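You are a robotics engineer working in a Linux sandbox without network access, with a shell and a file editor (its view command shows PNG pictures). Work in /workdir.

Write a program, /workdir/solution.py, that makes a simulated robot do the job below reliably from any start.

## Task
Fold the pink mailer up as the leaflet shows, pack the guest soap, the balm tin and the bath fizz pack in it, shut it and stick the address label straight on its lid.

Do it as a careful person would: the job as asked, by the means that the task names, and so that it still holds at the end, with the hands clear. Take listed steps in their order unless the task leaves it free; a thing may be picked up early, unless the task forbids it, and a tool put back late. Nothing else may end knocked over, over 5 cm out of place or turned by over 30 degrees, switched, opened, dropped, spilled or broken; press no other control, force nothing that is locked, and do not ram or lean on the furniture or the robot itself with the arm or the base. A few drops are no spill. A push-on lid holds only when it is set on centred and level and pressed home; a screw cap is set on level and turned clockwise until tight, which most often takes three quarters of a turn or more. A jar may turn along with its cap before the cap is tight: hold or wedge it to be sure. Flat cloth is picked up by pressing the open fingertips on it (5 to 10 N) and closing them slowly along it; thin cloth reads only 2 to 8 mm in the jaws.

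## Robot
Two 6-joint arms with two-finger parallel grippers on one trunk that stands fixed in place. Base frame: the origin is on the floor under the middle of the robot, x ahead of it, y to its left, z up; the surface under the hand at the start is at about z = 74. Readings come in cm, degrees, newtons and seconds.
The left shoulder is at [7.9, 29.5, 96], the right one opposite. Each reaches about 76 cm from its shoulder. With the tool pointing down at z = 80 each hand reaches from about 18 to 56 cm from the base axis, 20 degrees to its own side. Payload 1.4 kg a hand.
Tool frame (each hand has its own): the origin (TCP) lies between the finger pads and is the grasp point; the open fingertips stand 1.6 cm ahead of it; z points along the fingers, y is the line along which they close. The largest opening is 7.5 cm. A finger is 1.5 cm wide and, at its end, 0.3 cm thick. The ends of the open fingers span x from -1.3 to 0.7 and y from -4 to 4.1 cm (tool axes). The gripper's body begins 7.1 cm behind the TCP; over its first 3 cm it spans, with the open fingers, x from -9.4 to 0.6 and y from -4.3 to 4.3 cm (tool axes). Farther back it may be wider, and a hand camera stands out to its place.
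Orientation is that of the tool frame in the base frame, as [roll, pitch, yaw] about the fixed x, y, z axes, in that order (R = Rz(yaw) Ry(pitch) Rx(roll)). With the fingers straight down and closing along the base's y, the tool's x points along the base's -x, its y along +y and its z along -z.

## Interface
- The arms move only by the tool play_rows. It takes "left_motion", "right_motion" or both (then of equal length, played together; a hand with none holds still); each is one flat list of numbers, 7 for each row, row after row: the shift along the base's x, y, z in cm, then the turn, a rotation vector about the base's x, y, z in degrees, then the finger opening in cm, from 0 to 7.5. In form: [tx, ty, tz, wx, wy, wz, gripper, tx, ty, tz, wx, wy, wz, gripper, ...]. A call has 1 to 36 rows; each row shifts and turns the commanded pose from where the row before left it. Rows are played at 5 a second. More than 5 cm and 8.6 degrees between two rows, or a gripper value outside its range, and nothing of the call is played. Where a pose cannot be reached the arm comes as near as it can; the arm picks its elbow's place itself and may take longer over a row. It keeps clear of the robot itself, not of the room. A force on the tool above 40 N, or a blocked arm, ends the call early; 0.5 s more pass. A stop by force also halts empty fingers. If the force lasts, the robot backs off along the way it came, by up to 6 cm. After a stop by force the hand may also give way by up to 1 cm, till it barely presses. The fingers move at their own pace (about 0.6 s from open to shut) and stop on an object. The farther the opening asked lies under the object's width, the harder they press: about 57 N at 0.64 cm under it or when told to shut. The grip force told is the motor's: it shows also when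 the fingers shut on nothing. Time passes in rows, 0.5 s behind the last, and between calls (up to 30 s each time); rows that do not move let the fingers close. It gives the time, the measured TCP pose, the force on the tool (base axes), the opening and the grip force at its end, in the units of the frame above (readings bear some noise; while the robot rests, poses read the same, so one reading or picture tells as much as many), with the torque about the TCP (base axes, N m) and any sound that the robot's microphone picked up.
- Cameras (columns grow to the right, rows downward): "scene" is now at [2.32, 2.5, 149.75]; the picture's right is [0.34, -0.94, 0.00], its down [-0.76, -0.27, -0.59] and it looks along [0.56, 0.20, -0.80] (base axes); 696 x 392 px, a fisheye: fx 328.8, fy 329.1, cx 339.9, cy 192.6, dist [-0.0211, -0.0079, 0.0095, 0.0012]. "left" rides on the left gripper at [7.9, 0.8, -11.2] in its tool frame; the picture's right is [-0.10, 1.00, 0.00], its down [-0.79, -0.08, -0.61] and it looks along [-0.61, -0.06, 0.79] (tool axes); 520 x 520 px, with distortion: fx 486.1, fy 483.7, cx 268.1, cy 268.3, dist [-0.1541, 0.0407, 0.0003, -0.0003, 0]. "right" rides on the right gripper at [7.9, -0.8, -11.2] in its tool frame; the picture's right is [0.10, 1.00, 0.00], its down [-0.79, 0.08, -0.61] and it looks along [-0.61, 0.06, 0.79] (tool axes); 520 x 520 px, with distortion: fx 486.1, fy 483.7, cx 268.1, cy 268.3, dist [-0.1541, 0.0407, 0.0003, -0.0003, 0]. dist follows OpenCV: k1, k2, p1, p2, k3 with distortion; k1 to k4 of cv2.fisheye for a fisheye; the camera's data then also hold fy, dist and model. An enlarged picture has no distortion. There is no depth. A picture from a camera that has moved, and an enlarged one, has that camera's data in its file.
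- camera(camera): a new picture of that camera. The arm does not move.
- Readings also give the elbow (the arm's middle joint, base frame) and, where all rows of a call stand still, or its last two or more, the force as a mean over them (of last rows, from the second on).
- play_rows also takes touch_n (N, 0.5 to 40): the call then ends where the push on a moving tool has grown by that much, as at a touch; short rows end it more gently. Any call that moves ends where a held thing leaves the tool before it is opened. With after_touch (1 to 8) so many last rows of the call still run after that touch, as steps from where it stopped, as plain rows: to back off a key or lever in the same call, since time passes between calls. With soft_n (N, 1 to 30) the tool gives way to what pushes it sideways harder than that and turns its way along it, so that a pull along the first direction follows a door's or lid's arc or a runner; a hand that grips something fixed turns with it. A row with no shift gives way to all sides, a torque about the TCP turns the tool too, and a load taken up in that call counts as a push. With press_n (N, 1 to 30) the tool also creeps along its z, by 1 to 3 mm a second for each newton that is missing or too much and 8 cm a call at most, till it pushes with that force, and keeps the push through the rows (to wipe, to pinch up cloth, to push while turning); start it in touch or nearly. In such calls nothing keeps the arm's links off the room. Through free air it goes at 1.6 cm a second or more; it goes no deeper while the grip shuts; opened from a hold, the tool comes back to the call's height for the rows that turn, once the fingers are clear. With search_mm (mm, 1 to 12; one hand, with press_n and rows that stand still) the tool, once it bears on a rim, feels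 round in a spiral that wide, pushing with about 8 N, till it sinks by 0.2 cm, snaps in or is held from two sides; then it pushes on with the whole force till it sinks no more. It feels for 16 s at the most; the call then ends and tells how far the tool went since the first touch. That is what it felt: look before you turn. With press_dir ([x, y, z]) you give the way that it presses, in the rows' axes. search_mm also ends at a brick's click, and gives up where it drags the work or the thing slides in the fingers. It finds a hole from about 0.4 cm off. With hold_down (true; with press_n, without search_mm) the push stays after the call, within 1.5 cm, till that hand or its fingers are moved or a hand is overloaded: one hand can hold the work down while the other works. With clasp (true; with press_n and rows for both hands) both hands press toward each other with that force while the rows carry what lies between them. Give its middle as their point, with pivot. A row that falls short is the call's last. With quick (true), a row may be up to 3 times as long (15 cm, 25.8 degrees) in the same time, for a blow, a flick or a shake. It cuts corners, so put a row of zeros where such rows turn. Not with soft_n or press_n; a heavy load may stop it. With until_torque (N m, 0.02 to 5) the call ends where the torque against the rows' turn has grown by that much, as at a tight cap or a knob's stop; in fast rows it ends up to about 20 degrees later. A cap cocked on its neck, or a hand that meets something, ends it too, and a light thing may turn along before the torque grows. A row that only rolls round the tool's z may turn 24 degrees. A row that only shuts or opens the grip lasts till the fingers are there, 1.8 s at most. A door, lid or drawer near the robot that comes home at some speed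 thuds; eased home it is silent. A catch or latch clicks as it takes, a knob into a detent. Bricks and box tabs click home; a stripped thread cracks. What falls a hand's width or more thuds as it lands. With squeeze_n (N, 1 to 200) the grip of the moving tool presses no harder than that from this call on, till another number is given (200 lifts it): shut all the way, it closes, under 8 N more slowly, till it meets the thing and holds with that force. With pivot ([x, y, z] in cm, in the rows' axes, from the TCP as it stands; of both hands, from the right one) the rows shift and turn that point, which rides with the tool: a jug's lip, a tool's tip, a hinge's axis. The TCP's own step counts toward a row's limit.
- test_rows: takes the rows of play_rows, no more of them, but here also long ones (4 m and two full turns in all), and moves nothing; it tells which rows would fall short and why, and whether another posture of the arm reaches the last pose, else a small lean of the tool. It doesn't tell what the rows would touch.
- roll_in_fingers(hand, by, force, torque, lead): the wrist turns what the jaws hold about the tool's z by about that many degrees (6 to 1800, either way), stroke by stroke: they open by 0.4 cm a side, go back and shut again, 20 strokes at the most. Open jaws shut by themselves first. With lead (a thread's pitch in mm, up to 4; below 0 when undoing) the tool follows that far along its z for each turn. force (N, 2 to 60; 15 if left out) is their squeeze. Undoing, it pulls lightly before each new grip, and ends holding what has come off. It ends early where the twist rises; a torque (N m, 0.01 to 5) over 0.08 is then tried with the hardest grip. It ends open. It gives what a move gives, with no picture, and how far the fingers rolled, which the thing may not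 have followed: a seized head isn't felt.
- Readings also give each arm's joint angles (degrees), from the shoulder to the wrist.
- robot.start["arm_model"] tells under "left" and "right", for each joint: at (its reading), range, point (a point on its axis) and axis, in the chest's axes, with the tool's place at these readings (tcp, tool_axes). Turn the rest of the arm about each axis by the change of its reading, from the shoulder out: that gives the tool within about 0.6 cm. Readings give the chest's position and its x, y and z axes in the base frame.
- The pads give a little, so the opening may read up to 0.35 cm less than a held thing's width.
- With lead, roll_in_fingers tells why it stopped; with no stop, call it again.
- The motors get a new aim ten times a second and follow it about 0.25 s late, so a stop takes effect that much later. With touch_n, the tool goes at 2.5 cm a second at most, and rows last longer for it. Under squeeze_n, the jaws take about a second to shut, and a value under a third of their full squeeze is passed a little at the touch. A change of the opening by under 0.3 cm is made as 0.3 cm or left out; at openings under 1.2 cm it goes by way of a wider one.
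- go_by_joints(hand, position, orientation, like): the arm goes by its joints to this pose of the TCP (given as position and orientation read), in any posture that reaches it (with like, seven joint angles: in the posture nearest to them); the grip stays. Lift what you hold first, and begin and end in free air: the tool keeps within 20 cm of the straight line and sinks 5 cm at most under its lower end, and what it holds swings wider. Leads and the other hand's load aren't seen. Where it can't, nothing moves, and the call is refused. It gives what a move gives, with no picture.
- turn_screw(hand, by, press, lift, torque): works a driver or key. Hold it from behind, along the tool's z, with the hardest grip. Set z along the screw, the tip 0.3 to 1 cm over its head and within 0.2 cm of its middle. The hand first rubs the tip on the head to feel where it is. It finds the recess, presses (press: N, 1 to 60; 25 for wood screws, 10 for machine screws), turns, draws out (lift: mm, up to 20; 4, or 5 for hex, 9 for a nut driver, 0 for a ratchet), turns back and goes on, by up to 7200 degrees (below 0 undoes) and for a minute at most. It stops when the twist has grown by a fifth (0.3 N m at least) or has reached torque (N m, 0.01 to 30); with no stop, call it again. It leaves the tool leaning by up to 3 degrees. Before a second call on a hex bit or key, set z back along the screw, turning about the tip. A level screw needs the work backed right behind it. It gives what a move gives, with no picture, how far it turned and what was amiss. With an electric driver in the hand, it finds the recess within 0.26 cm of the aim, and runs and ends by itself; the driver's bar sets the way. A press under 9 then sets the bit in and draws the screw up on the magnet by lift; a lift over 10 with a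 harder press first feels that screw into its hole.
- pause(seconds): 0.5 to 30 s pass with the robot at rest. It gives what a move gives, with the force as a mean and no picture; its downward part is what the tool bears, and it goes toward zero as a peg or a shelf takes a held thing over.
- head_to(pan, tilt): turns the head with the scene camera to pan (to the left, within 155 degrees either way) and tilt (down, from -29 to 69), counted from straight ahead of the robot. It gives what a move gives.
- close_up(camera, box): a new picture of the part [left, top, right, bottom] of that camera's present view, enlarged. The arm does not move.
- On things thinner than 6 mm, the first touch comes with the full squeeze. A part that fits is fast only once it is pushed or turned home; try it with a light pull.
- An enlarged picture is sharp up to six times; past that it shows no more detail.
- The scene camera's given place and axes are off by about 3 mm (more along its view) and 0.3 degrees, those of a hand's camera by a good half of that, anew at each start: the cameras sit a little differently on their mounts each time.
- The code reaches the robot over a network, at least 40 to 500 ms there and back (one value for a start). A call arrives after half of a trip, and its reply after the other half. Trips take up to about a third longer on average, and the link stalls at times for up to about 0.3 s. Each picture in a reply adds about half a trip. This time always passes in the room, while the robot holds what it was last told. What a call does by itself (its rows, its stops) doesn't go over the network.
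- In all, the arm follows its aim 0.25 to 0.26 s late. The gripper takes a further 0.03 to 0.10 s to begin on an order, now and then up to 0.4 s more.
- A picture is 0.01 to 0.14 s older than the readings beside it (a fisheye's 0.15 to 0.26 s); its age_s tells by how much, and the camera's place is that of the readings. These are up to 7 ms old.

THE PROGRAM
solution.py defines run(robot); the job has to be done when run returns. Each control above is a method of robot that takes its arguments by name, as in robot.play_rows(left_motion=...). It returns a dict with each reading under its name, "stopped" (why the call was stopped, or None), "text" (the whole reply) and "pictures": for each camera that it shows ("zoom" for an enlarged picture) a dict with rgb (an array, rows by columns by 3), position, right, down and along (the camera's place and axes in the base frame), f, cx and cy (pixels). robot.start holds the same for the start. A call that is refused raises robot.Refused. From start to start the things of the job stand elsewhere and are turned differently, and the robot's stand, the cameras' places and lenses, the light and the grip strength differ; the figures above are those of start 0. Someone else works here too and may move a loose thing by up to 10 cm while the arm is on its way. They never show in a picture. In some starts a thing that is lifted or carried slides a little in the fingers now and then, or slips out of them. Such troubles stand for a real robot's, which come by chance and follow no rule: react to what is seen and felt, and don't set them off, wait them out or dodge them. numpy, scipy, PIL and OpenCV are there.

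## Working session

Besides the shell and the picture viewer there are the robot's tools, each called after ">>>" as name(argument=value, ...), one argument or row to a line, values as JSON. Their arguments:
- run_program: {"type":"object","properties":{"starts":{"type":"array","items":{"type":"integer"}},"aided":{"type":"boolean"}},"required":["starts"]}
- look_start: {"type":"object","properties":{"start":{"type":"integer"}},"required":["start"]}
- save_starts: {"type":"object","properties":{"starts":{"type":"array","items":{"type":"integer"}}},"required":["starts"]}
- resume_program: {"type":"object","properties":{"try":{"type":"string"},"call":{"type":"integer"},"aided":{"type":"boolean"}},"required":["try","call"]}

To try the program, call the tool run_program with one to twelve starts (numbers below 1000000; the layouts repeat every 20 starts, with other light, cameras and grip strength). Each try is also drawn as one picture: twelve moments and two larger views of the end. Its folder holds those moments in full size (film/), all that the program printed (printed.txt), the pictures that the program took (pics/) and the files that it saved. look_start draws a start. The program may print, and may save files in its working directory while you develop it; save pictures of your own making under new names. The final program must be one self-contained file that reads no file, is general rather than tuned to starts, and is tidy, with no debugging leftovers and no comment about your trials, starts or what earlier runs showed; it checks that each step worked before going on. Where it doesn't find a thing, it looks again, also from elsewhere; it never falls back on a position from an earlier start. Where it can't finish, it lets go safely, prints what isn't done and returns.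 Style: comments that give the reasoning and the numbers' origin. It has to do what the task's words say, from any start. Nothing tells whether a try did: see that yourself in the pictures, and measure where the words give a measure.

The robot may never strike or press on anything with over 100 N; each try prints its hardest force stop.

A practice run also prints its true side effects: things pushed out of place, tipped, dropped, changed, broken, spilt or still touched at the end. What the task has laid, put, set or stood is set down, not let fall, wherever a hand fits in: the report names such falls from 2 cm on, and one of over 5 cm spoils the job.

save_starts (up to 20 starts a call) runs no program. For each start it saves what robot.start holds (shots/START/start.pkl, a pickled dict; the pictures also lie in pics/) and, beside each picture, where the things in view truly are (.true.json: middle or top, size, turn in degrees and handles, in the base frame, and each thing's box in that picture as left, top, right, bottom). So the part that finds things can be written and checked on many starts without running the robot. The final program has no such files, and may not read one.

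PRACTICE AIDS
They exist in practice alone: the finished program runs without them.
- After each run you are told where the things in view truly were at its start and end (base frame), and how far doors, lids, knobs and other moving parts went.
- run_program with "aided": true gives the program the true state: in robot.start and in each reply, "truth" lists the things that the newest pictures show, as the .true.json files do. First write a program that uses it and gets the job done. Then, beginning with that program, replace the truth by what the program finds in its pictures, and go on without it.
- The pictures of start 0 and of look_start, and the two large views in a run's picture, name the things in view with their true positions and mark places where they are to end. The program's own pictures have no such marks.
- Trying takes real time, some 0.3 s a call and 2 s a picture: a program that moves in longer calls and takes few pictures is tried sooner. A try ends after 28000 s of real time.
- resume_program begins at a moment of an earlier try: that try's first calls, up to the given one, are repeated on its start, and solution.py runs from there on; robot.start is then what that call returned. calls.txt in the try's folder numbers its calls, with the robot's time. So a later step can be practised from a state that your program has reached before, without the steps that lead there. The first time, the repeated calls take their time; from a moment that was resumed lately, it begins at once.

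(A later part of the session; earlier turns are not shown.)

```bash
cd /workdir; cat dev/f_plan.py dev/g_run.py
```

```text
# ---- The plan --------------------------------------------------------------------------------------------------------------------------------------

# Both hands reach the upright lid's end only within about 2 cm before and behind this place; farther left, the label is out of reach.
LID_SITE = 46.5, 3.5


def near_hand(place):
    return "left" if place[1, 3] > -1 else "right"


class Job(Steps):
    """Chooses where and with which hand each step is done, and checks it. The sites asked for are where the steps have the most reach; the angles
    asked for lie some degrees under those at which well-bent creases rest."""

    def best(self, options, trial):
        """The option, of (cost, option) pairs, with which a trial has reach and room at the least cost."""
        least, chosen = np.inf, None
        for cost, option in sorted(options, key=lambda pair: pair[0]):
            if cost >= least:
                break
            rehearsal = Rehearsal(self, least - cost)
            try:
                trial(rehearsal, option)
                least, chosen = cost + rehearsal.trouble, option
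                shown = rehearsal.lacks  #dev
                if cost in (0, .5) and least > cost + .5: print('   nominal', self.stage, round(cost, 1), {k: round(float(v), 1) for k, v in shown.items() if v > 0})  #dev
            except NoRoom:
                pass
        if chosen is None:
            raise Failed("there is no way to reach it")
        if least > .9: print('   best', self.stage, round(least, 1), [(*c[:2, 3].round(1).tolist(), round(yaw_of(c))) if np.shape(c) == (4, 4) else c[:, 2].round(1).tolist() if np.shape(c) == (3, 3) else c for c in chosen], {k: round(float(v), 1) for k, v in shown.items() if v > 0})  #dev
        return chosen

    def site(self, x, y, work, hands=(None,), turns=(0, -10, 10), fee=0.5):
        """The place nearest to (x, y), and the hand, that suit work(job, place, hand). Any place but the present one costs a fee."""
        def trial(job, option):
            job.park(*HANDS)
            work(job, *option)

        def cost(place):
            far = np.linalg.norm((place[0, 3] - x, (place[1, 3] - y) / 1.5, yaw_of(place) / 2)) / 4
            return far * far / 2 if place is self.box else far + fee

        places = [level(x + dx, y + dy, self.table, turn) for dx in range(-8, 7, 2) for dy in range(-12, 13, 2) for turn in turns]
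        return self.best([(cost(place), (place, hand)) for place in places + [self.box] for hand in hands], trial)

    def attempt(self, what, step, *arguments, loose=(), hands=HANDS):
        """Try a step, and tell whether it went through. After a mishap the hands go away, one that stays to hold the mailer returns to its place
        and push, and the loose panels are measured anew."""
        holding = {hand: [(arm.goal, Push(arm.push[:3], TIP + arm.push[3:]))] for hand, arm in self.arm.items() if hand not in hands}
        try:
            step(*arguments)
            return True
        except Failed as why:
            print(f"Mishap while trying to {what}: {why}.")
            self.back_off(hands)
            if holding:
                self.move(holding)
            self.look(*loose)
            return False

    def until(self, done, what, *step, tries=4, **how):
        """Repeat a step till it is seen to be done."""
        for _ in range(tries):
            if done():
                return
            self.attempt(what, *step, **how)
        if not done():
            raise Failed("could not " + what)

    def back_off(self, hands):
        """Put back what is carried and take both hands away, the one that holds the mailer down last."""
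        left = self.arm["left"]
        if len(left.carried) and left.width > 1:
            self.go("left", STEADY, raised(left.now, max(0, self.table + 9 - left.now[2, 3])), CARRY, raised(self.taken, 5), SLOW, self.taken)
        left.carried = ()
        for hand in 2 * sorted(hands, key=lambda hand: hand == self.holder):
            try:
                self.withdraw(hand)
            except Failed as why:
                print(f"The {hand} hand was held up on its way back: {why}.")

    def give_up(self):
        """Lay a label that is still held back on its feeder, and take the hands away."""
        if self.label_held:
            T = self.places[LABEL] @ pitched(*self.label_held[:2])
            self.go("right", CARRY, raised(T, 8), SLOW, raised(T, 0.3), 3, 3, pose(p=-4 * self.places[LABEL][:3, 0]) @ raised(T, 1))
        self.back_off(HANDS)

    def withdraw(self, hand):
        """Inside the mailer the fingers open only a little, so as not to spread its walls."""
        arm = self.arm[hand]
        height = apply(arm.now, TIP)[2] - self.table
        if height < 20:
            if hand == self.holder and height < 6 and self.angles["back"] > 70 > max(self.angles["left outer"], self.angles["right outer"]):
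                self.lower_back(hand)
            self.leave(hand, 0 if arm.width < 0.1 else OPEN if height > 8 else min(OPEN, arm.width + 2))
        self.park(hand)

    def folded(self, panel, least):
        """A check of a crease's angle. After each vain try it is content with a degree less, as a near miss is no reason to give up."""
        demands = iter(range(least + 1, 0, -1))
        return lambda: self.angles[panel] > next(demands)

    def prepare(self):
        for _ in range(3):
            try:
                if self.calibrate():
                    return self.survey()
            except Failed as why:
                print(f"Mishap while looking around: {why}.")
        raise Failed("could not make out the things on the table")

    def clutter_within(self, length, width):
        """The strips of clutter whose near edges lie so near the mailer's middle, as {name: (u, v)}."""
        edges = {name: apply(inv(self.box), body[:2].mean(0))[:2] for name, body in self.things.items() if name.startswith("clutter")}
        return {name: (u, v) for name, (u, v) in edges.items() if abs(u) < length and abs(v) < width}

    def uncover(self):
        """A cloth that lies on the tuck rides along with the blank. So the blank is drawn up by only 4.5 cm at a time, and the cloth is laid back
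        by its nearest fold, till it is clear of the tuck's end (27 cm)."""
        def clear():
            self.find_clutter()
            return not self.clutter_within(27.8, 9)

        def work_free():
            self.slide(self.box @ pose(p=-4.5 * X))
            if clear():
                return
            u, v = min(self.clutter_within(27.8, 9).values())
            print('   fold', round(u, 1), round(v, 1), self.box[:2, 3])  #dev
            for name in self.clutter_within(50, 16):
                del self.things[name]
            options = [((9 - far) / 2 + abs(heading) / 40, (hand, heading, u + 2.5, u + far, v))
                       for hand in HANDS for heading in (-20, -10, 10, 20) for far in range(6, 10)]
            self.lay_back(*self.best(options, lambda job, option: job.lay_back(*option)))

        if self.clutter_within(25.5, 7):
            self.until(clear, "free the tuck", work_free)

    def slide(self, place):
        """Drag the flat blank to a place, by whichever spots on it the hands reach best."""
        def stride():
            spots = {(0, 14.5): 0, (3, 9): 0.5, (-3, 9): 0.5, (15, 6): 1}
            options = [(spots[a] + spots[b] + abs(heading - 115) / 60, ((a, (b[0], -b[1])), heading))
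                       for a in spots for b in spots for heading in (70, 95, 115, 140)]
            self.drag(place, *self.best(options, lambda job, option: job.drag(place, *option)))

        self.until(lambda: apart(self.box, place) < 1.8, "lay the mailer out", stride, tries=7)

    def lay_out(self):
        def work(job, place, hand):
            job.box = place
            for hand in HANDS:
                job.fold_back_ear(hand)
            job.stroke(near_hand(place), level(36, place[1, 3], job.table, 0))

        self.slide(self.site(32, 0, work)[0])

    def back_ear(self, hand):
        self.lay_out()
        self.fold_back_ear(hand)

    def back_ears(self):
        self.uncover()
        for hand in HANDS:
            self.until(self.folded(hand + " back ear", 78), f"fold the {hand} back ear", self.back_ear, hand, loose=[hand + " back ear"])

    def carry_for(self, work, hands):
        """Carry the mailer by a back ear to where work(job, hand) has room, which also raises the back wall. Gives that hand."""
        def there(job, place, hand):
            job.box, job.angles["back"] = place, 36
            work(job, hand)
            job.stroke(near_hand(place), pose(p=4 * X) @ place, stay=True)

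        for play in (1.5, 1.5, 2, 3, 4):
            place, hand = self.site(38, 0, there, hands)
            if apart(self.box, place) < play and self.angles["back"] > 29:
                self.park(hand)
                return hand
            self.stroke(near_hand(place), place)
        raise Failed("the back wall does not rise")

    def front_wall(self):
        def work(job, hand):
            job.fold_front(hand)
            for hand in HANDS:
                job.fold_front_ear(hand)
            job.stand_front("left")

        self.fold_front(self.carry_for(work, ("right", "left")))

    def front_ear(self, hand):
        self.fold_front_ear(self.carry_for(Job.fold_front_ear, (hand,)))

    def upright_front(self):
        def nudge():
            self.stand_front(*self.best([(0, [hand]) for hand in HANDS], lambda job, option: job.stand_front(*option)))

        self.until(self.folded("front", 82), "stand the front wall up", nudge, loose=["front"])

    def front(self):
        self.until(self.folded("front", 83), "raise the front wall", self.front_wall, loose=["back", "front"])
        for hand in ("right", "left"):
            self.until(self.folded(hand + " front ear", 75), f"fold the {hand} front ear", self.front_ear, hand, loose=["front", hand + " front ear"])
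        # Folding the ears strains the front wall outward, so it is to be stood up in any case.
        self.angles["front"] = min(self.angles["front"], 80)

    def walls(self):
        sides = {hand: side_panels(hand) for hand in HANDS}
        self.until(lambda: self.rolled, "roll the first side", self.first_side, loose=("back", "front", *sides["left"], *sides["right"]), tries=5)
        self.until(lambda: len(self.rolled) == 2, "roll the second side", self.second_side, loose=sides[OTHER[self.rolled[0]]], tries=3)

    def roll(self, hand):
        loose = side_panels(hand) + (() if self.rolled else ("front", "back"))
        self.until(lambda: hand in self.rolled, f"roll the {hand} wall", self.roll_side, hand, loose=loose, hands=[hand], tries=3)

    def first_side(self):
        """The other hand holds the back wall upright by its ear. That is a hinge, so the mailer cannot be turned by it."""
        def work(job, place, holder):
            job.stroke(holder, place, stay=True)
            job.roll(OTHER[holder])

        self.upright_front()
        work(self, *self.site(41, 0, work, [hand for hand in HANDS if self.angles[hand + " outer"] < 25], turns=(0,)))

    def second_side(self):
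        """The first side becomes the handle before the ear is let go."""
        holder, hand = self.rolled[0], OTHER[self.rolled[0]]

        def work(job, place, _):
            job.box = place
            job.hold_wall(holder)
            job.roll(hand)

        self.hold_wall(holder)
        self.withdraw(hand)
        self.shift(holder, self.site(41, 0, work)[0], 1)
        self.roll(hand)

    def set_for_packing(self):
        def work(job, place, hand):
            job.box = place
            for name, size in GIFTS.items():
                job.go("left", size[1], job.gift_grip(name, place @ pose(p=(*BERTHS[name][:2], CARD))))

        self.park(OTHER[self.holder])
        self.shift(self.holder, self.site(42, -4, work)[0])
        self.release()

    def pack(self, name):
        """A gift that has slipped may lie anywhere, also in the box. It is taken again where the fingers have room, and set down properly."""
        def cost(opening, turn, roll, lean):
            q = ik("left", self.gift_grip(name, gift, turn, roll, lean))[0]
            cramped = max(0, 0.4 - around.gaps(arm_parts("left", q, opening)[:4]).min())
            return (abs(roll) + abs(lean)) / 8 + abs(q[5]) / 200 + (OPEN - opening) / 2 + 5 * cramped

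        gift = self.find(name)
        if self.packed(name):
            return
        walls = [body for panel, body in panel_bodies(self.box, self.angles).items() if panel != "base"]
        around = Fences(walls + [apply(self.places[other], BODIES[other]) for other in GIFTS if other != name])
        grips = product({OPEN, min(OPEN, GIFTS[name][1] + 1.4)}, range(0, 360, 30 if name == TIN else 180), range(-18, 19, 3), (0, -8, 8, -16))
        self.take_gift(name, *self.best([(cost(*grip), grip) for grip in grips], lambda job, grip: job.take_gift(name, *grip)))
        self.lay_gift(name)
        self.park("left")
        self.look()
        self.find(name)

    def packed(self, name):
        """Whether a gift has been set down, and its middle is inside the walls."""
        return name in self.laid and within(self.box, self.places[name], 4.5, 6)

    def pack_all(self):
        self.attempt("set the box out for packing", self.set_for_packing)
        for name in GIFTS:
            self.until(lambda: self.packed(name), f"pack the {name}", self.pack, name, tries=7)
            self.things.pop(name, None)

    def wing(self, hand):
        """The site for the second wing is to suit the lid as well."""
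        holder = OTHER[hand]

        def work(job, place, _):
            job.box = place
            job.hold_wall(holder, *BEFORE_WING)
            job.fold_wing(hand)
            if hand == "right":
                job.park(*HANDS)
                job.close()
            else:
                job.park("right")
                job.hold_wall("left", *BEFORE_WING)

        self.hold_wall(holder, *BEFORE_WING)
        self.shift(holder, self.site(*LID_SITE, work)[0], 0.7)
        self.until(self.folded(hand + " wing", 79), f"fold the {hand} wing", self.fold_wing, hand, loose=[hand + " wing"], hands=[hand])
        self.release()

    def wings(self):
        for hand in HANDS:
            self.until(self.folded(hand + " wing", 79), f"fold the {hand} wing", self.wing, hand, loose=[hand + " wing"], tries=3)

    def shut(self):
        def work(job, place, hand):
            if place is not job.box:
                job.hold_wall(hand, *BEFORE_WING)
                job.shift(hand, place, 0)
                job.release()
            job.close()

        if self.angles["lid"] > 62:
            self.press_lid()
        else:
            self.expect(self.angles["lid"] < 30, "the lid is half shut with its tuck outside")
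            work(self, *self.site(*LID_SITE, work, HANDS, fee=2.5))

    def lid(self):
        self.until(self.is_shut, "shut the lid", self.shut, loose=["lid", "tuck"], tries=6)

    def move_label(self):
        def work(job, option):
            grip, first, second, yaw = option
            job.until(lambda: yaw_of(job.box) > yaw - 6, "turn the box", lambda: job.swivel(yaw - yaw_of(job.box)))
            job.take_label(grip, first)
            job.label_held = grip, first, second
            job.stick_label(grip, second)

        if self.label_held:
            return self.stick_label(*self.label_held[::2])
        self.expect(not within(self.box, self.find(LABEL), 9, 12), "the label has come down askew")
        options = [(abs(turn - 20) / 60 + abs(first - 33) / 12 + abs(second - 33) / 12, (label_grip(side, side * turn), first, second, -90))
                   for side in (1, -1) for turn in range(-90, 31, 10) for first in (25, 33, 41, 47) for second in (33, 41, 49)]
        # A feeder close to the trunk leaves room only for a steep hand, for which the box has to be turned.
        options += [(3, (label_grip(-1, -45), 72, 33, yaw)) for yaw in (30, 20)]
        work(self, self.best(options, work))

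    def label_on_lid(self):
        """Where the label lies on the lid, if it does. To a dazzled head it is white on white, so the left camera has the last word."""
        self.look()
        if LABEL not in self.laid:
            return None
        if (place := self.seen_at("scene", LABEL, self.box @ LABEL_SPOT)) is None:
            self.go("left", TRAVEL, (self.at((0, 3, 12), jaws(90)), OPEN), rest=3)
            place = self.seen_at("left", LABEL, self.box @ LABEL_SPOT)
            self.park("left")
        return place

    def label(self):
        self.until(lambda: self.label_on_lid() is not None, "stick the label on", self.move_label, tries=3)
        self.expect(any(self.attempt("press the label on", self.smooth_label) for _ in range(3)), "could not press the label on")
        self.expect((place := self.label_on_lid()) is not None, "the label has come off")
        off = inv(self.box @ LABEL_SPOT) @ place
        self.expect(abs(yaw_of(off)) < 8 and abs(off[0, 3]) < 1.5, "the label does not sit straight on the lid")


class NoRoom(Exception):
    pass


class Rehearsal(Job):
    """Goes through steps in thought, and sums how many cm of room they lack. It gives up beyond a bound."""

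    def __init__(self, job, bound):
        self.__dict__.update(job.__dict__, arm={hand: copy.copy(arm) for hand, arm in job.arm.items()},
                             angles=dict(job.angles), things=dict(job.things), places=dict(job.places))
        self.bound, self.lacks, self.trouble = bound, {}, 0

    def lack(self, what, amount):
        if amount > 0: what += ':' + next(f.name for f in __import__('traceback').extract_stack()[::-1][2:] if f.name not in ('go', 'approach', 'follow', 'land', 'let_go')) if DEBUG else ''  #dev
        self.lacks[what] = max(self.lacks.get(what, 0), amount)
        self.trouble = sum(self.lacks.values())
        if self.trouble >= self.bound:
            raise NoRoom

    def rooted(self, body):
        """What rests on the table is continued far down, so that an overlap of flat things is measured sideways."""
        return np.r_[body, body[body[:, 2] < self.table + 1] - 30 * Z]

    def move(self, paths, **options):
        """Wanted are 5 degrees to the joints' stops, elbow room to the trunk, 1.5 cm between the hands and 1 cm to other things."""
        card = list(panel_bodies(self.box, self.angles).values())
        things, mailer, trunk = Fences(map(self.rooted, self.things.values())), Fences(card), Fences(TRUNK)
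        for name, gap in zip(self.things, things.gaps(map(self.rooted, card)).min(0)):
            self.lack(name.split()[0], max(1 - gap, 1 - 3 * gap))
        for hand, path in paths.items():
            arm, other = self.arm[hand], Fences(self.arm[OTHER[hand]].aimed_parts[4:])
            for item in path:
                for goal in item if isinstance(item, tuple) else [item]:
                    if isinstance(goal, Push):
                        arm.push = goal.force
                    elif np.isscalar(goal):
                        arm.grip = arm.width = goal
                    elif not isinstance(goal, Pace):
                        arm.q, margin = ik(hand, goal)
                        self.lack("reach", np.inf if margin < 1 else (5 - margin) / 2)
                parts, aimed = arm_parts(hand, arm.q, arm.grip), arm.aimed_parts
                for name, gap in zip(("trunk", "shoulder", "shoulder"), trunk.gaps(aimed).min(0)):
                    self.lack(name, 2 * (self.elbow_room - gap))
                self.lack("hands", 1.5 - other.gaps(aimed[4:]).min())
                self.lack("mailer", -mailer.gaps(parts[7:]).min())
                self.lack("table", self.table + 0.7 - min(part[:, 2].min() for part in parts[6:]))
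                for name, gap in zip(self.things, things.gaps(parts[2:]).min(0)):
                    self.lack(name.split()[0], 1 - gap)
            arm.q_read = arm.motors(arm.q)

    def expect(self, condition, complaint):
        pass

    def look(self, *loose, behind=()):
        return 0

    def find(self, name):
        return self.places[name]

    def seen_at(self, camera, name, expected):
        return expected

    def label_skew(self, expected):
        return np.eye(4)

    def grasp(self, hand, what, thinnest, thickest, **how):
        self.arm[hand].grip = self.arm[hand].width = thinnest


def run(robot):
    job = Job(robot)
    stages = [("folding the mailer up", [job.prepare, job.back_ears, job.front, job.walls]), ("packing the gifts", [job.pack_all]),
              ("shutting the mailer", [job.wings, job.lid]), ("sticking the label on straight", [job.label])]
    try:
        while stages:
            for step in stages[0][1]:
                step()
            del stages[0]
        print("The mailer is folded, packed, shut and labelled.")
    except Failed as why:
        print(f"Stopped: {why}. Not done: {', '.join(what for what, _ in stages)}.")
        try:
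            job.give_up()
        except Failed as trouble:
            print(f"The hands could not be cleared: {trouble}.")
```

```bash
cd /workdir; cat dev/a_kin.py dev/b_model.py dev/b_shape.py; grep -n "elbow_room" dev/*.py
```

```text
"""Fold the pink mailer, pack the three gifts, shut it and stick the address label on.

The order is the leaflet's: back and front wall with their ears, side walls rolled over the ears till their tabs click,
gifts, the lid's wings and tuck, lid, label.

Three things shape the program:
- The arms are soft and their readings are some degrees off. So the flat blank first serves to calibrate arms and cameras,
  and every move carries the force that it is to exert, which is turned into an offset of the joints' aim.
- Creases spring back to about half of the angle that they were bent to. So flaps are bent far past square, and then stand by themselves.
- Things slip or get moved. So a model of the mailer is matched to a picture after each step, and a step is repeated till it is seen to be done.

Units are cm, degrees, newtons and seconds. The mailer's frame lies under the middle of its base: u toward the back wall, v to the left, z up.
"""
import copy
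import re
from functools import partial
from itertools import product

import cv2
import numpy as np
from scipy.optimize import least_squares
from scipy.spatial.transform import Rotation as Rot

HANDS = ("left", "right")
SIDE = {"left": 1, "right": -1}
OTHER = {"left": "right", "right": "left"}
X, Y, Z = np.eye(3)


# ---- Poses and arm kinematics ----------------------------------------------------------------------------------------------------------------------


def unit(v):
    v = np.asarray(v, float)
    return v / np.linalg.norm(v)


def rot(axis, deg):
    return cv2.Rodrigues(unit(axis) * np.radians(deg))[0]


def rotvec(R):
    """Rotation vector of R in degrees."""
    return Rot.from_matrix(R).as_rotvec(degrees=True)


def from_rotvec(w):
    return cv2.Rodrigues(np.radians(np.asarray(w, float)))[0]


def pose(R=None, p=(0, 0, 0)):
    T = np.eye(4)
    if R is not None:
        T[:3, :3] = R
    T[:3, 3] = p
    return T


def inv(T):
    return pose(T[:3, :3].T, -T[:3, :3].T @ T[:3, 3])


def apply(T, pts):
    return np.asarray(pts, float) @ T[:3, :3].T + T[:3, 3]


def about(point, axis, deg):
    """The turn about an axis through a point."""
    R = rot(axis, deg)
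    return pose(R, np.asarray(point) - R @ point)


# Link lengths and joint ranges are those of the robot's arm model, without its fixed third joint.
UPPER, FORE, FORE_BEND, WRIST = 26.4, np.hypot(24.5, 6.0), np.degrees(np.arctan2(6.0, 24.5)), 7.4
TOOL_HOME = np.array([[0., 0, 1], [0, 1, 0], [-1, 0, 0]])
TCP_FROM_WRIST = np.array([4.4, 0, 16.63])
LOW = np.array([-140., -88, 2, -88, -88, -118])
HIGH = np.array([140., 118, 175, 88, 88, 118])


def links(hand, q):
    """Frames at the shoulder, elbow, wrist pitch, wrist centre and TCP."""
    T1 = pose(rot(Z, q[0]), (6, 30 * SIDE[hand], 96)) @ pose(rot(Y, q[1]), (2, 0, 0))
    T2 = T1 @ pose(rot(Y, q[2] - 90), (0, 0, UPPER))
    T3 = T2 @ pose(rot(Y, q[3]), (24.5, 0, 6))
    T4 = T3 @ pose(rot(Z, q[4]) @ rot(X, q[5]) @ TOOL_HOME, (WRIST, 0, 0))
    return T1, T2, T3, T4, T4 @ pose(p=TCP_FROM_WRIST)


def fk(hand, q):
    return links(hand, q)[-1]


def ik(hand, T):
    """Joint angles for a TCP pose and the margin (degrees) to the nearest limit; below 0 it is out of reach."""
    R = T[:3, :3]
    w = T[:3, 3] - R @ TCP_FROM_WRIST - (6, 30 * SIDE[hand], 96)
    q1 = np.degrees(np.arctan2(w[1], w[0]))
    M = rot(Z, -q1) @ R @ TOOL_HOME.T
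    pitch = np.arctan2(-M[2, 0], M[0, 0])
    if pitch < -np.pi / 2:
        pitch += 2 * np.pi
    q5 = np.degrees(np.arcsin(np.clip(M[1, 0], -1, 1)))
    q6 = np.degrees(np.arctan2(-M[1, 2], M[1, 1]))
    r, h = np.hypot(w[0], w[1]) - 2 - WRIST * np.cos(pitch), w[2] + WRIST * np.sin(pitch)
    d = np.hypot(r, h)
    bend = np.degrees(np.arccos(np.clip((d * d - UPPER ** 2 - FORE ** 2) / (2 * UPPER * FORE), -1, 1)))
    q2 = np.degrees(np.arctan2(r, h) - np.arccos(np.clip((d * d + UPPER ** 2 - FORE ** 2) / (2 * UPPER * d), -1, 1)))
    q3 = bend + FORE_BEND
    q = np.array([q1, q2, q3, np.degrees(pitch) - q2 - q3 + 90, q5, q6])
    return q, min((q - LOW).min(), (HIGH - q).min(), 5 * (UPPER + FORE - 0.5 - d))


def reachable(hand, T):
    """T, or else what becomes of it when the joints stay within their limits."""
    return fk(hand, np.clip(ik(hand, T)[0], LOW + 1.5, HIGH - 1.5))


def read_pose(hand, reply):
    return pose(Rot.from_euler("xyz", reply[hand + "_orientation"], degrees=True).as_matrix(), reply[hand + "_position"])


def between(A, B):
    """The shift and the turn, in the base's axes, that lead from A to B."""
    return np.r_[B[:3, 3] - A[:3, 3], rotvec(B[:3, :3] @ A[:3, :3].T)]


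def blend(A, B, t):
    return pose(from_rotvec(t * rotvec(B[:3, :3] @ A[:3, :3].T)) @ A[:3, :3], (1 - t) * A[:3, 3] + t * B[:3, 3])


def aim(heading, tilt, roll=0):
    """Tool axes: the fingers point down, leaning by tilt toward heading; at roll 0 the camera is on the near side."""
    return rot(Z, heading) @ rot(Y, -tilt) @ rot(Z, roll) @ np.diag([-1., 1, -1])


def jacobian(hand, q, point):
    """Shift (m) of a point of the tool and the tool's turn, for each radian of each joint."""
    T1, T2, T3, T4, T = links(hand, q)
    axes = [Z, T1[:3, 1], T2[:3, 1], T3[:3, 1], T3[:3, 2], T4[:3, 2]]
    origins = [np.array([6, 30 * SIDE[hand], 96])] + [F[:3, 3] for F in (T1, T2, T3, T4, T4)]
    return np.array([np.r_[np.cross(a, apply(T, point) - o) / 100, a] for a, o in zip(axes, origins)]).T


# ---- Models of the mailer, the cameras and the robot -----------------------------------------------------------------------------------------------

# The card's thickness, as the jaws read it.
CARD = 0.26


def _mirrored(half):
    return half + [(u, -v) for u, v in reversed(half)]


def _panels():
    """For each panel: its parent, a point and the axis of its crease, and its outline in the flat blank, measured in enlarged pictures."""
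    notch = [(-11.05 + 1.1 * np.cos(a), 1.1 * np.sin(a)) for a in np.radians([90, 65, 40, 15])]
    ear = [(5.95, 8.48), (5.95, 13.45), (6.3, 13.8), (9.2, 13.8), (10.6, 11.4), (10.8, 8.48)]
    P = {
        "base": (None, (0, 0), None, _mirrored([(5.65, 8.83), (-5.65, 8.83)])),
        "front": ("base", (-5.65, 0), Y, _mirrored([(-5.65, 8.6), (-11.05, 8.6)] + notch)),
        "back": ("base", (5.65, 0), -Y, _mirrored([(5.65, 8.6), (11.0, 8.6)])),
        "lid": ("back", (10.96, 0), -Y, _mirrored([(10.96, 7.83), (22.1, 7.83)])),
        "tuck": ("lid", (21.96, 0), -Y, _mirrored([(21.96, 7.35), (24.9, 7.35), (25.9, 7.05), (26.65, 6.3), (26.95, 5.3)])),
    }
    for hand, s in SIDE.items():
        def side(points, su=1):
            return [(su * u, s * v) for u, v in points]
        P[hand + " outer"] = ("base", (0, s * 8.83), s * X, side([(5.78, 8.83), (5.78, 14.24), (-5.78, 14.24), (-5.78, 8.83)]))
        P[hand + " top"] = (hand + " outer", (0, s * 14.12), s * X, side([(5.38, 14.12), (5.38, 14.82), (-5.38, 14.82), (-5.38, 14.12)]))
        P[hand + " inner"] = (hand + " top", (0, s * 14.82), s * X, side([(5.38, 14.82), (5.15, 20.02), (-5.15, 20.02), (-5.38, 14.82)]))
        P[hand + " front ear"] = ("front", (0, s * 8.48), s * X, side(ear, -1))
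        P[hand + " back ear"] = ("back", (0, s * 8.48), s * X, side(ear))
        P[hand + " wing"] = ("lid", (0, s * 7.7), s * X, side(
            [(11.25, 7.7), (11.45, 8.7), (12.3, 9.85), (13.9, 11.1), (16.0, 12.2), (19.95, 12.2), (21.45, 7.7)]))
    return P


PANELS = _panels()


def panel_poses(angles):
    """The pose that takes each panel from the flat blank to where it is, given the angles of the creases."""
    out = {}
    for name, (parent, pivot, axis, _) in PANELS.items():
        out[name] = pose(p=(0, 0, CARD / 2)) if parent is None else out[parent] @ about((*pivot, 0), axis, angles.get(name, 0))
    return out


def halved(image):
    return cv2.resize(image, None, fx=0.5, fy=0.5, interpolation=cv2.INTER_AREA)


class View:
    """A picture with its camera: T is the pose, f and c are focal lengths and centre, k is the distortion."""

    def __init__(self, pic):
        self.rgb = np.asarray(pic["rgb"], np.float32)
        axes = np.c_[pic["right"], pic["down"], pic["along"]]
        self.T = pose(Rot.from_matrix(axes).as_matrix(), pic["position"])
        self.f, self.c = np.array([pic["f"], pic.get("fy", pic["f"])]), np.array([pic["cx"], pic["cy"]])
        self.model, self.k = pic.get("model"), pic.get("dist")

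    def pixels(self, cam):
        """Pixels of points given in the camera's own frame."""
        xy = cam[..., :2] / np.maximum(cam[..., 2:], 1e-3)
        r2 = (xy ** 2).sum(-1, keepdims=True) + 1e-12
        if self.model == "fisheye":
            t = np.arctan(np.sqrt(r2))
            xy = xy * t * np.polyval([*self.k[3::-1], 1], t * t) / np.sqrt(r2)
        elif self.model:
            r2 = np.minimum(r2, 1.5)
            xy = xy * (1 + self.k[0] * r2 + self.k[1] * r2 ** 2 + self.k[4] * r2 ** 3)
        return xy * self.f + self.c

    def project(self, pts):
        return self.pixels(apply(inv(self.T), pts))

    def on_level(self, px, z):
        """Where the ray through a pixel of an enlarged picture, which has no distortion, meets the height z."""
        ray = self.T[:3, :3] @ np.r_[(px - self.c) / self.f, 1]
        return self.T[:3, 3] + ray * (z - self.T[2, 3]) / ray[2]

    def from_above(self, x, y, z, image=None):
        """The picture, or an image of the same size, spread on a level grid."""
        return self.sample(self.project(np.stack([x, y, np.full_like(x, z)], -1)), image)

    def halved(self):
        view = copy.copy(self)
        view.rgb, view.f, view.c = halved(self.rgb), self.f / 2, self.c / 2 - 0.25
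        return view

    def inside(self, px, margin=2):
        h, w = self.rgb.shape[:2]
        return (px[..., 0] >= margin) & (px[..., 0] < w - 1 - margin) & (px[..., 1] >= margin) & (px[..., 1] < h - 1 - margin)

    def sample(self, px, image=None):
        px = np.asarray(px, np.float32)
        return cv2.remap(self.rgb if image is None else image, px[..., 0], px[..., 1], cv2.INTER_LINEAR)


def block(xs, ys, zs):
    """The corners of a box."""
    return np.array([(x, y, z) for x in xs for y in ys for z in zs], float)


def drum(a, b, radius, sides=8):
    """The corners of a prism from a to b."""
    axis = unit(np.subtract(b, a))
    spoke = radius * unit(np.cross(axis, (0.1, 0.2, 0.3)))
    return np.array([end + rot(axis, deg) @ spoke for end in np.array([a, b]) for deg in range(0, 360, 360 // sides)])


# The hand in tool axes, the wrist and the forearm in their links' axes: from the robot's description and its outline in the pictures.
FINGER = [np.r_[block((-0.6, 0.6), (0, 0.3), [1.6]), block((-2.9, 0.6), (0, 0.7), [-0.9])],
          np.r_[block((-2.9, 0.6), (0, 0.7), [-0.9]), block((-6.3, 0.6), (0, 2.3), [-4.5])],
          np.r_[block((-6.3, 0.6), (0, 2.3), [-4.5]), block((-10.3, 0.6), (0, 2.3), (-5.8, -8.2))]]
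PALM = [block((-10.2, 0.6), (-4.4, 4.4), (-7.1, -9.3)), block((-10, -7), (-1.5, 1.5), (-9, -12)), drum((-4.4, 0, -9.3), (-4.4, 0, -19), 3.2),
        block((7.3, 10.2), (-2, 2), (-10.6, -13.8)), drum((8.5, 0, -13), (-1.5, 0, -12), 0.8)]
WRIST_PARTS = [block((4.4, 10.4), (-3, 3), (3, 9.0)), drum((0, -3.6, 0), (0, 3.6, 0), 3.6), block((0, 7.4), (-2.5, 2.5), (0, 6))]
FOREARM = [drum((4, 0, 6), (24.5, 0, 6), 3.2), block((-4, 8), (-4, 4), (-4, 9))]
WRIST_BODIES = slice(11, 14)


def arm_parts(hand, q, width):
    """The arm as convex bodies (their corners in the base frame): the two fingertips first."""
    _, elbow, pitch, _, tcp = links(hand, q)
    fingers = [(part + (0, width / 2, 0)) * (1, s, 1) for part in FINGER for s in (1, -1)]
    return [apply(T, part) for T, parts in ((tcp, fingers + PALM), (pitch, WRIST_PARTS), (elbow, FOREARM)) for part in parts]


def _directions(n=700):
    """Directions spread evenly over the sphere, and the six axes."""
    z, turn = np.linspace(-1, 1, n), np.arange(n) * np.pi * (3 - np.sqrt(5))
    return np.r_[np.c_[np.sqrt(1 - z * z) * np.cos(turn), np.sqrt(1 - z * z) * np.sin(turn), z], np.eye(3), -np.eye(3)].T


DIRECTIONS = _directions()


class Fences:
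    """Convex bodies to keep clear of."""

    def __init__(self, bodies):
        self.low = np.array([(body @ DIRECTIONS).min(0) for body in bodies], np.float32)

    def gaps(self, bodies):
        """The gap from each of these bodies to each fence: the widest slab that fits between the two."""
        high = np.array([(body @ DIRECTIONS).max(0) for body in bodies], np.float32)
        return (self.low - high[:, None]).max(-1)


def panel_bodies(box, angles):
    return {name: apply(box @ T, [(u, v, z) for u, v in PANELS[name][3] for z in (-CARD / 2, CARD / 2)]) for name, T in panel_poses(angles).items()}


# The plate that bears the arms and the two shoulder posts, as seen from the head.
TRUNK = [block((-10, 15.5), (-44, 44), (60, 85)), drum((6, 30, 85), (6, 30, 101), 4.5), drum((6, -30, 85), (6, -30, 101), 4.5)]
dev/d_move.py:127:        self.table, self.scene_mount, self.elbow_room = 74.0, np.eye(4), 1.8
dev/d_move.py:259:                    self.elbow_room += 0.5 * ("the robot's body" in reply["text"])
dev/f_plan.py:401:                    self.lack(name, 2 * (self.elbow_room - gap))
```

```bash
cd /workdir; cat dev/d_move.py
```

```text
# ---- Moving ----------------------------------------------------------------------------------------------------------------------------------------

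TIP = np.array([0, 0, 1.6])
OPEN = 7.5
# N m for each degree that a joint lags behind its aim, from the force readings against that lag.
STIFFNESS = np.radians([80, 80, 80, 10, 10, 10])


class Push:
    """An item of a path: the force (base axes) that a point of the tool is to exert from there on."""

    def __init__(self, force=(0, 0, 0), point=TIP):
        self.force, self.point = np.r_[force, np.subtract(point, TIP)], point


class Pace:
    """An item of a path: the fingertips' speed (cm/s) from there on. With swing the arm finds its own way round obstacles."""

    def __init__(self, speed, swing=False):
        self.speed, self.swing = speed, swing


TRAVEL, CARRY, BRISK, STEADY, SLOW = Pace(22, swing=True), Pace(15, swing=True), Pace(12), Pace(6), Pace(3)


class Failed(Exception):
    """A step did not work."""


def tool(p, R, point=TIP):
    """The TCP pose that puts a point of the tool at p."""
    return pose(R, np.asarray(p, float) - R @ point)


def rows_needed(hand, a, b, speed):
    """At 5 rows a second, for fingertips that go at that speed (cm/s); no joint turns by more than 7 degrees a row."""
    way = np.linalg.norm(apply(fk(hand, b), TIP) - apply(fk(hand, a), TIP))
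    return int(np.ceil(max(way / speed * 5, abs(b - a).max() / min(7, speed * 1.2)) - 1e-6))


def straight(hand, start, end, count):
    """Joint angles that take the fingertips along a straight line."""
    a, b = (fk(hand, q) @ pose(p=TIP) for q in (start, end))
    line = np.linspace(start, end, count + 1)[1:]
    for k in range(count - 1):
        q, margin = ik(hand, blend(a, b, (k + 1) / count) @ pose(p=-TIP))
        if margin > 0 and abs(q - line[k]).max() < 45:
            line[k] = q
    return line


def slack(q, way):
    """How far the joints stand off their readings: shoulder and wrist sag with their level reach, and the unloaded joints have play."""
    upper, fore, hand = np.cos(np.radians([90 - q[1], q[1] + q[2] - 90 - FORE_BEND, q[1] + q[2] + q[3] - 90]))
    return np.array([0, 0.33 * upper + 0.2 * fore, 0, 1.4 * hand, 0, 0]) - way * (0.13, 0.1, 0, 0, 0.15, 0.13)


class Arm:
    """One arm: q, grip and push are what is wanted, sent is the commanded pose, way is the side (-1 to 1) toward which each joint last moved. The
    errors of joints (offset), shoulder (stand) and camera (mount) and the joints' lags (bias, friction) are found by calibrating."""

    spring, carried, adrift = np.zeros(6), (), False

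    def __init__(self, hand, reply):
        self.hand = hand
        self.sent = read_pose(hand, reply)
        self.q = ik(hand, self.sent)[0]
        self.grip = OPEN
        self.offset, self.stand, self.mount = np.zeros(6), np.eye(4), np.eye(4)
        self.way = np.zeros(6)
        self.friction = np.array([0.35, 1.5, 1.0, 1.0, 0.9, 0.65])
        self.bias = np.array([0, -0.3, 0.1, -0.2, 0, 0])
        self.push = Push().force
        self.note(reply)

    def note(self, reply):
        self.read = read_pose(self.hand, reply)
        self.q_read = ik(self.hand, self.read)[0]
        self.width, self.squeeze, self.joints = (reply[self.hand + key] for key in ("_width", "_gripper_force", "_joint angles"))

    def motors(self, q):
        """The readings at which the real arm puts its tool where the ideal one does at q."""
        q = ik(self.hand, inv(self.stand) @ fk(self.hand, q))[0]
        return q - self.offset - slack(q, self.way)

    @property
    def goal(self):
        return fk(self.hand, self.q)

    @property
    def now(self):
        """Where the tool really is."""
        return self.stand @ fk(self.hand, self.q_read + self.offset + slack(self.q_read, self.way))

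    @property
    def parts(self):
        return arm_parts(self.hand, ik(self.hand, self.now)[0], self.width)

    @property
    def aimed_parts(self):
        """The arm as it is commanded: the robot checks that against itself, though a push keeps the real arm short of it."""
        return arm_parts(self.hand, self.motors(self.q) + self.yielding(self.q, self.push), self.grip)

    def yielding(self, q, push):
        """By how many degrees the joints give way under a push."""
        return jacobian(self.hand, q, TIP + push[3:])[:3].T @ push[:3] / STIFFNESS

    def command(self, q, push):
        """The pose to command: each joint is aimed past q by its friction and by what the push makes it yield. A lasting hard push eases the
        friction."""
        spring = self.yielding(q, push)
        turn = spring - self.spring if np.allclose(q, self.q) else q - self.q
        self.way = 0.5 * self.way if push[2] < -6 and np.allclose(turn, 0) else np.clip(self.way + turn / 0.15, -1, 1)
        self.q, self.push, self.spring = q, push, spring
        aimed = np.clip(self.motors(q) + self.bias + self.friction * self.way + spring, LOW + 0.3, HIGH - 0.3)
        return fk(self.hand, aimed)


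class Rig:
    """The robot: its moves, pictures and calibration."""

    def __init__(self, robot):
        self.robot = robot
        self.arm = {hand: Arm(hand, robot.start) for hand in HANDS}
        self.table, self.scene_mount, self.elbow_room = 74.0, np.eye(4), 1.8
        self.clicks, self.rolled, self.laid, self.guise = 0, (), frozenset(), {name: name for name in BODIES}
        self.box = self.board = self.head = self.holder = self.label_held = None
        self.angles, self.things, self.places, self.wood = dict.fromkeys(PANELS, 0.0), {}, {}, {}

    def call(self, name, **arguments):
        try:
            reply = getattr(self.robot, name)(**arguments)
        except self.robot.Refused as why:
            raise Failed(f"{name} was refused: {why}") from why
        self.clicks += sum(line.count("click") for line in reply["text"].splitlines() if line.startswith("heard"))
        if "left_position" in reply:
            for arm in self.arm.values():
                arm.note(reply)
        return reply

    def sampled(self, hand, path, speed, swing):
        """Joint angles, opening and push, one for each row, along a path. Its items are poses, openings, pushes
        and paces; those in one tuple are reached together."""
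        arm = self.arm[hand]
        q, grip, push, out = arm.q, arm.grip, arm.push, []
        for item in path:
            end, width, force, n = q, grip, push, 0
            for goal in item if isinstance(item, tuple) else [item]:
                if isinstance(goal, Pace):
                    speed, swing = goal.speed, goal.swing
                elif isinstance(goal, Push):
                    force = goal.force
                    n = max(n, 1, np.linalg.norm((force - push)[:3]) / 6)
                elif np.isscalar(goal):
                    width, n = goal, max(n, 1)
                else:
                    end, margin = ik(hand, goal)
                    if margin < -2.5:
                        raise Failed(f"the {hand} hand cannot reach {goal[:3, 3].round(1)}")
            if swing and end is not q:
                corners = self.route(hand, q, end, max(grip, width))
                line = np.concatenate([np.linspace(a, b, rows_needed(hand, a, b, speed) + 1)[1:] for a, b in zip(corners, corners[1:])])
            else:
                line = straight(hand, q, end, max(int(np.ceil(n)), rows_needed(hand, q, end, speed)))
            for k, step in enumerate(line):
                t = (k + 1) / len(line)
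                out.append((step, grip + t * (width - grip), push + t * (force - push)))
            q, grip, push = end, width, force
        return out

    def obstacles(self, hand):
        other = self.arm[OTHER[hand]]
        card = list(panel_bodies(self.box, self.angles).values()) if self.box is not None else []
        return [*TRUNK, block((0, 99), (-99, 99), (60, self.table)), *card, *self.things.values(), *arm_parts(other.hand, other.q, other.grip)]

    def route(self, hand, start, end, width):
        """Corners of a way through free air, in joint angles: the direct one, or else ever wider detours and variations of the best so far,
        till one is clear."""
        fences, rng = Fences(self.obstacles(hand)), np.random.default_rng(0)

        def room(q):
            return fences.gaps(arm_parts(hand, q, width) + [apply(fk(hand, q), body) for body in self.arm[hand].carried])

        # Each part keeps 2 cm from each obstacle, or the gap that it has at the way's ends.
        needed, best = np.minimum(2, np.minimum(room(start), room(end))) - 0.3, (-np.inf, None)
        for count in range(240):
            if count > 40 and count % 2 and len(best[1]) > 2:
                spread, stops = 4, best[1][1:-1]
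            else:
                spread, stops = 2 + count / 16, [start + t * (end - start) for t in sorted(rng.random(2 if count else 0))]
            corners = [start, end]
            for stop in stops:
                via, margin = ik(hand, pose(p=spread * (rng.normal(size=3) * 0.6 + 0.4 * Z)) @ fk(hand, stop))
                corners[-1:] = [via, end] if margin > 2 else [end]
            worst = np.inf
            for q in rng.permutation(np.concatenate([np.linspace(a, b, rows_needed(hand, a, b, 9) + 2) for a, b in zip(corners, corners[1:])])):
                worst = min(worst, (room(q) - needed).min())
                if worst < best[0]:
                    break
            else:
                best = worst, corners
                if worst >= 0:
                    break
        if best[0] < 0: G = np.array([room(q) - needed for q in np.concatenate([np.linspace(a, b, 20) for a, b in zip(best[1], best[1][1:])])]); k, i, j = np.unravel_index(G.argmin(), G.shape); print('   route', hand, round(best[0], 1), f'{k}/{len(G)} part {i}', (['trunk'] * 3 + ['table'] + list(PANELS) + list(self.things) + ['arm'] * 20)[j], needed[i, j].round(1), fk(hand, start)[:3, 3].round(), fk(hand, end)[:3, 3].round())  #dev
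        return best[1]

    def move(self, paths, speed=6.0, swing=False, rest=1, **options):
        """Play paths ({hand: items}) together, then rest for some rows. Openings under 1.2 cm would go by way of a wider one, so they mean shut."""
        steps, rows = {hand: self.sampled(hand, path, speed, swing) for hand, path in paths.items()}, []
        for hand in paths:
            if self.arm[hand].adrift:
                self.command_anew(hand, self.arm[hand].read)
        for k in range(max(map(len, steps.values())) + rest):
            rows.append({})
            for hand, step in steps.items():
                arm = self.arm[hand]
                q, arm.grip, push = step[min(k, len(step) - 1)]
                rows[-1][hand] = arm.command(q, push), arm.grip * (arm.grip >= 1.2)
            self.dev_check({hand: (0, T) for hand, (T, _) in rows[-1].items()})  #dev
        self.play(rows, **options)

    def short_steps(self, rows):
        """The rows, with others put between them where a step is over the limit of 5 cm or 8.6 degrees."""
        before, out = {hand: arm.sent for hand, arm in self.arm.items()}, []
        for row in rows:
            parts = 1 + int(max((np.linalg.norm(between(before[hand], T).reshape(2, 3), axis=1) / (4.9, 8.5)).max() for hand, (T, _) in row.items()))
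            out += [{hand: (blend(before[hand], T, (n + 1) / parts), width) for hand, (T, width) in row.items()} for n in range(parts)]
            before = {hand: T for hand, (T, _) in row.items()}
        return out

    def play(self, rows, **options):
        """Send rows ({hand: (commanded pose, opening)}). A call that ends early leaves the commanded poses unknown, so they are set anew."""
        while rows:
            rows = self.short_steps(rows)
            count = -(-len(rows) // -(-len(rows) // 36))
            motions = {hand + "_motion": [] for hand in rows[0]}
            for row in rows[:count]:
                for hand, (T, width) in row.items():
                    motions[hand + "_motion"] += [*between(self.arm[hand].sent, T).tolist(), float(width)]
                    self.arm[hand].sent = T
            reply = self.call("play_rows", **motions, **options)
            short = re.search(r"\(row (\d+): ([^;]*); short by ([\d.]+) cm", reply["text"])
            gave = re.search(r"stopped in row (\d+).*the held thing left", reply["text"])
            # A joint has just grazed its stop: carry on from that row.
            if short and not reply["stopped"] and "meet" not in short[2] and float(short[3]) < 0.3:
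                count = int(short[1])
                for hand, (T, _) in rows[count - 1].items():
                    self.command_anew(hand, T)
            elif reply["stopped"] or "out of reach" in reply["text"]:
                wanted = {hand: (arm.sent, arm.grip) for hand, arm in self.arm.items()}
                for hand, arm in self.arm.items():
                    self.command_anew(hand, arm.read)
                if not gave or any(len(arm.carried) for arm in self.arm.values()):
                    for arm in self.arm.values():
                        arm.q, arm.way, arm.push = ik(arm.hand, arm.now)[0], np.zeros(6), Push().force
                    # Where the robot shies at its own body, later plans leave it more room.
                    self.elbow_room += 0.5 * ("the robot's body" in reply["text"])
                    raise Failed("a move ended early: " + str(reply["stopped"] or short and short[2]))
                # A flap that gives way between the jaws is taken for a dropped thing: carry on from that row.
                count = min(count, int(gave[1]))
                self.play([wanted | rows[count - 1]])
            rows = rows[count:]

    def command_anew(self, hand, T):
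        """Rows are relative, so an absolute move to about the present pose ties the commanded pose down. In a tight spot the robot refuses that,
        and it is made up for before a later move."""
        arm = self.arm[hand]
        arm.sent, arm.adrift = T, False
        try:
            self.call("go_by_joints", hand=hand, position=T[:3, 3].tolist(), like=list(arm.joints),
                      orientation=Rot.from_matrix(T[:3, :3]).as_euler("xyz", degrees=True).tolist())
        except Failed:
            arm.sent, arm.adrift = arm.read, True

    def go(self, hand, *path, **how):
        self.move({hand: path}, **how)

    def zoom(self, middle, radius):
        """An enlarged scene picture of a ball of that radius."""
        spokes = np.array([self.scene.T[:3, k] * s for k in (0, 1) for s in (1, -1)])
        px = self.scene.project(np.asarray(middle) + radius * spokes)
        size = np.array(self.scene.rgb.shape[1::-1])
        box = np.r_[np.clip(px.min(0), 0, size - 20), np.clip(px.max(0), 20, size)]
        view = View(self.call("close_up", camera="scene", box=[int(b) for b in box])["pictures"]["zoom"])
        view.T = view.T @ self.scene_mount
        return view

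    def overview(self, pan=0, tilt=58):
        if self.head != (pan, tilt):
            self.head = pan, tilt
            self.call("head_to", pan=pan, tilt=tilt)
            self.call("pause", seconds=0.5)
        self.scene = View(self.call("camera", camera="scene")["pictures"]["scene"])
        self.scene.T = self.scene.T @ self.scene_mount
        return self.scene

    def hand_view(self, hand):
        arm = self.arm[hand]
        view = View(self.call("camera", camera=hand)["pictures"][hand])
        view.on_tool = inv(arm.read) @ view.T
        view.T = arm.now @ view.on_tool @ arm.mount
        return view

    def park(self, *hands):
        """Beside the shoulders the hands hide nothing and leave each other room."""
        places = {hand: pose(aim(SIDE[hand] * 40, 0), (25, SIDE[hand] * 46, 98)) for hand in hands}
        paths = {hand: [T] for hand, T in places.items() if not np.allclose(T, self.arm[hand].goal)}
        if paths:
            self.move(paths, speed=20, swing=True)

    def calibrate(self):
        """Find the flat blank, and view it with each hand's camera in six attitudes that spread over the wrist's range. Each view refines the errors
        of arms and cameras; the joints' lags in these moves give their friction."""
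        self.park(*HANDS)
        self.scene_mount = np.eye(4)
        for pan, tilt in ((0, 58), (15, 50), (-15, 50), (0, 66)):
            blank = search_blank(self.overview(pan, tilt), self.table)
            if blank is not None:
                break
        else:
            raise Failed("the mailer was not found")
        view = self.zoom(apply(blank, (6, 0, 0)), 24)
        above = Sighting(view, inv(view.T) @ blank, (25, 12, 6, 4, 3))
        self.wood, sights = {"scene": above.wood}, []
        for hand, arm in self.arm.items():
            s, lags = SIDE[hand], []
            middle = apply(blank, (3, 0, 0))
            bearing = np.degrees(np.arctan2(middle[1] - 30 * s, middle[0] - 6))
            for turn, tilt, roll, distance in ((0, 20, 85, 32), (-50, 35, 100, 26), (-30, 12, 20, 31),
                                               (0, 5, -10, 26), (40, 30, -110, 31), (-40, 30, -50, 27)):
                R = aim(bearing + s * turn, tilt, s * roll)
                # The camera's place and line of sight in tool axes are those of the robot's description.
                T = tool(middle, R, np.array([7.9, 0, -11.2]) + distance * np.array([-0.61, 0, 0.79]))
                T[2, 3] = max(T[2, 3], self.table + 11)
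                T[0, 3] = max(T[0, 3], 33)
                while ik(hand, T)[1] < 6 and ik(hand, T)[0][2] < 70:
                    T[:3, 3] -= rot(Z, bearing) @ X
                if ik(hand, T)[1] < 3:
                    continue
                self.go(hand, T, speed=20, swing=True, rest=3)
                view = self.hand_view(hand)
                sight = Sighting(view, inv(view.T) @ blank, (60, 40, 25, 15, 8, 5, 4))
                lags.append((arm.way, ik(hand, arm.sent)[0] - arm.q_read))
                print(hand, sight.good, len(sight.points), arm.q.round())  #dev
                if sight.good:
                    sights.append((arm, arm.q_read, arm.way, view.on_tool, sight))
                    blank = self.adjust(blank, above, sights)
                    self.wood[hand] = sight.wood
            way, lag = np.array(lags).transpose(1, 2, 0)
            for j in range(6):
                A = np.r_[np.c_[np.ones(way.shape[1]), way[j]], np.eye(2)]
                arm.bias[j], arm.friction[j] = np.linalg.lstsq(A, np.r_[lag[j], arm.bias[j], arm.friction[j]], rcond=None)[0]
            self.park(hand)
        self.box = blank
        self.overview()
        return self.look() < 1.5 and all(sum(sight[0] is arm for sight in sights) >= 3 for arm in self.arm.values())

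    def adjust(self, blank, above, sights):
        """Fit the blank's place, the table's height and the errors of arms and cameras so that all sightings agree. Gives the blank's place."""
        def weights(sight):
            return np.linalg.cholesky(np.linalg.inv(np.linalg.inv(sight.information) + np.diag(np.repeat((0.04, 0.08), 3) ** 2))).T

        def offset(A, B):
            D = inv(A) @ B
            return np.r_[D[:3, 3], rotvec(D[:3, :3])]

        def adopt(x):
            for arm, y in zip(self.arm.values(), x[10:].reshape(2, -1)):
                shoulder = pose(p=(6, 30 * SIDE[arm.hand], 96))
                arm.offset, arm.mount, arm.stand = y[:6], nudge(y[6:12]), shoulder @ nudge(np.r_[y[12:], 0]) @ inv(shoulder)
            self.table, self.scene_mount = 74 + x[2], nudge(x[4:10])
            return level(blank[0, 3] + x[0], blank[1, 3] + x[1], self.table, yaw_of(blank) + x[3])

        def misfit(x):
            place = adopt(x)
            cameras = [above.view.T @ self.scene_mount]
            cameras += [arm.stand @ fk(arm.hand, q + arm.offset + slack(q, way)) @ on_tool @ arm.mount for arm, q, way, on_tool, _ in sights]
            errors = np.concatenate([W @ offset(sight.blank, inv(camera) @ place) for camera, (sight, W) in zip(cameras, weighted)])
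            return np.r_[x / spread, errors / (1 + (errors / 3) ** 2) ** 0.25]

        # Likely sizes of the errors, after the robot's description: joints, camera mount, shoulder; then blank, scene camera, both arms.
        per_arm = [0.6, 0.35, 0.2, 1.7, 1.6, 2.2] + [0.17, 0.17, 0.25] + [0.13] * 3 + [0.43] * 3 + [0.7] * 2
        spread = np.array([3, 3, 0.1, 5] + [0.25, 0.25, 0.4] + [0.25] * 3 + 2 * per_arm)
        weighted = [(sight, weights(sight)) for sight in [above] + [sight[-1] for sight in sights]]
        fit = least_squares(misfit, 0 * spread, x_scale=spread, ftol=1e-4)
        self.dev_fit = fit.x, fit.fun[44:].std()  #dev
        return adopt(fit.x)
```

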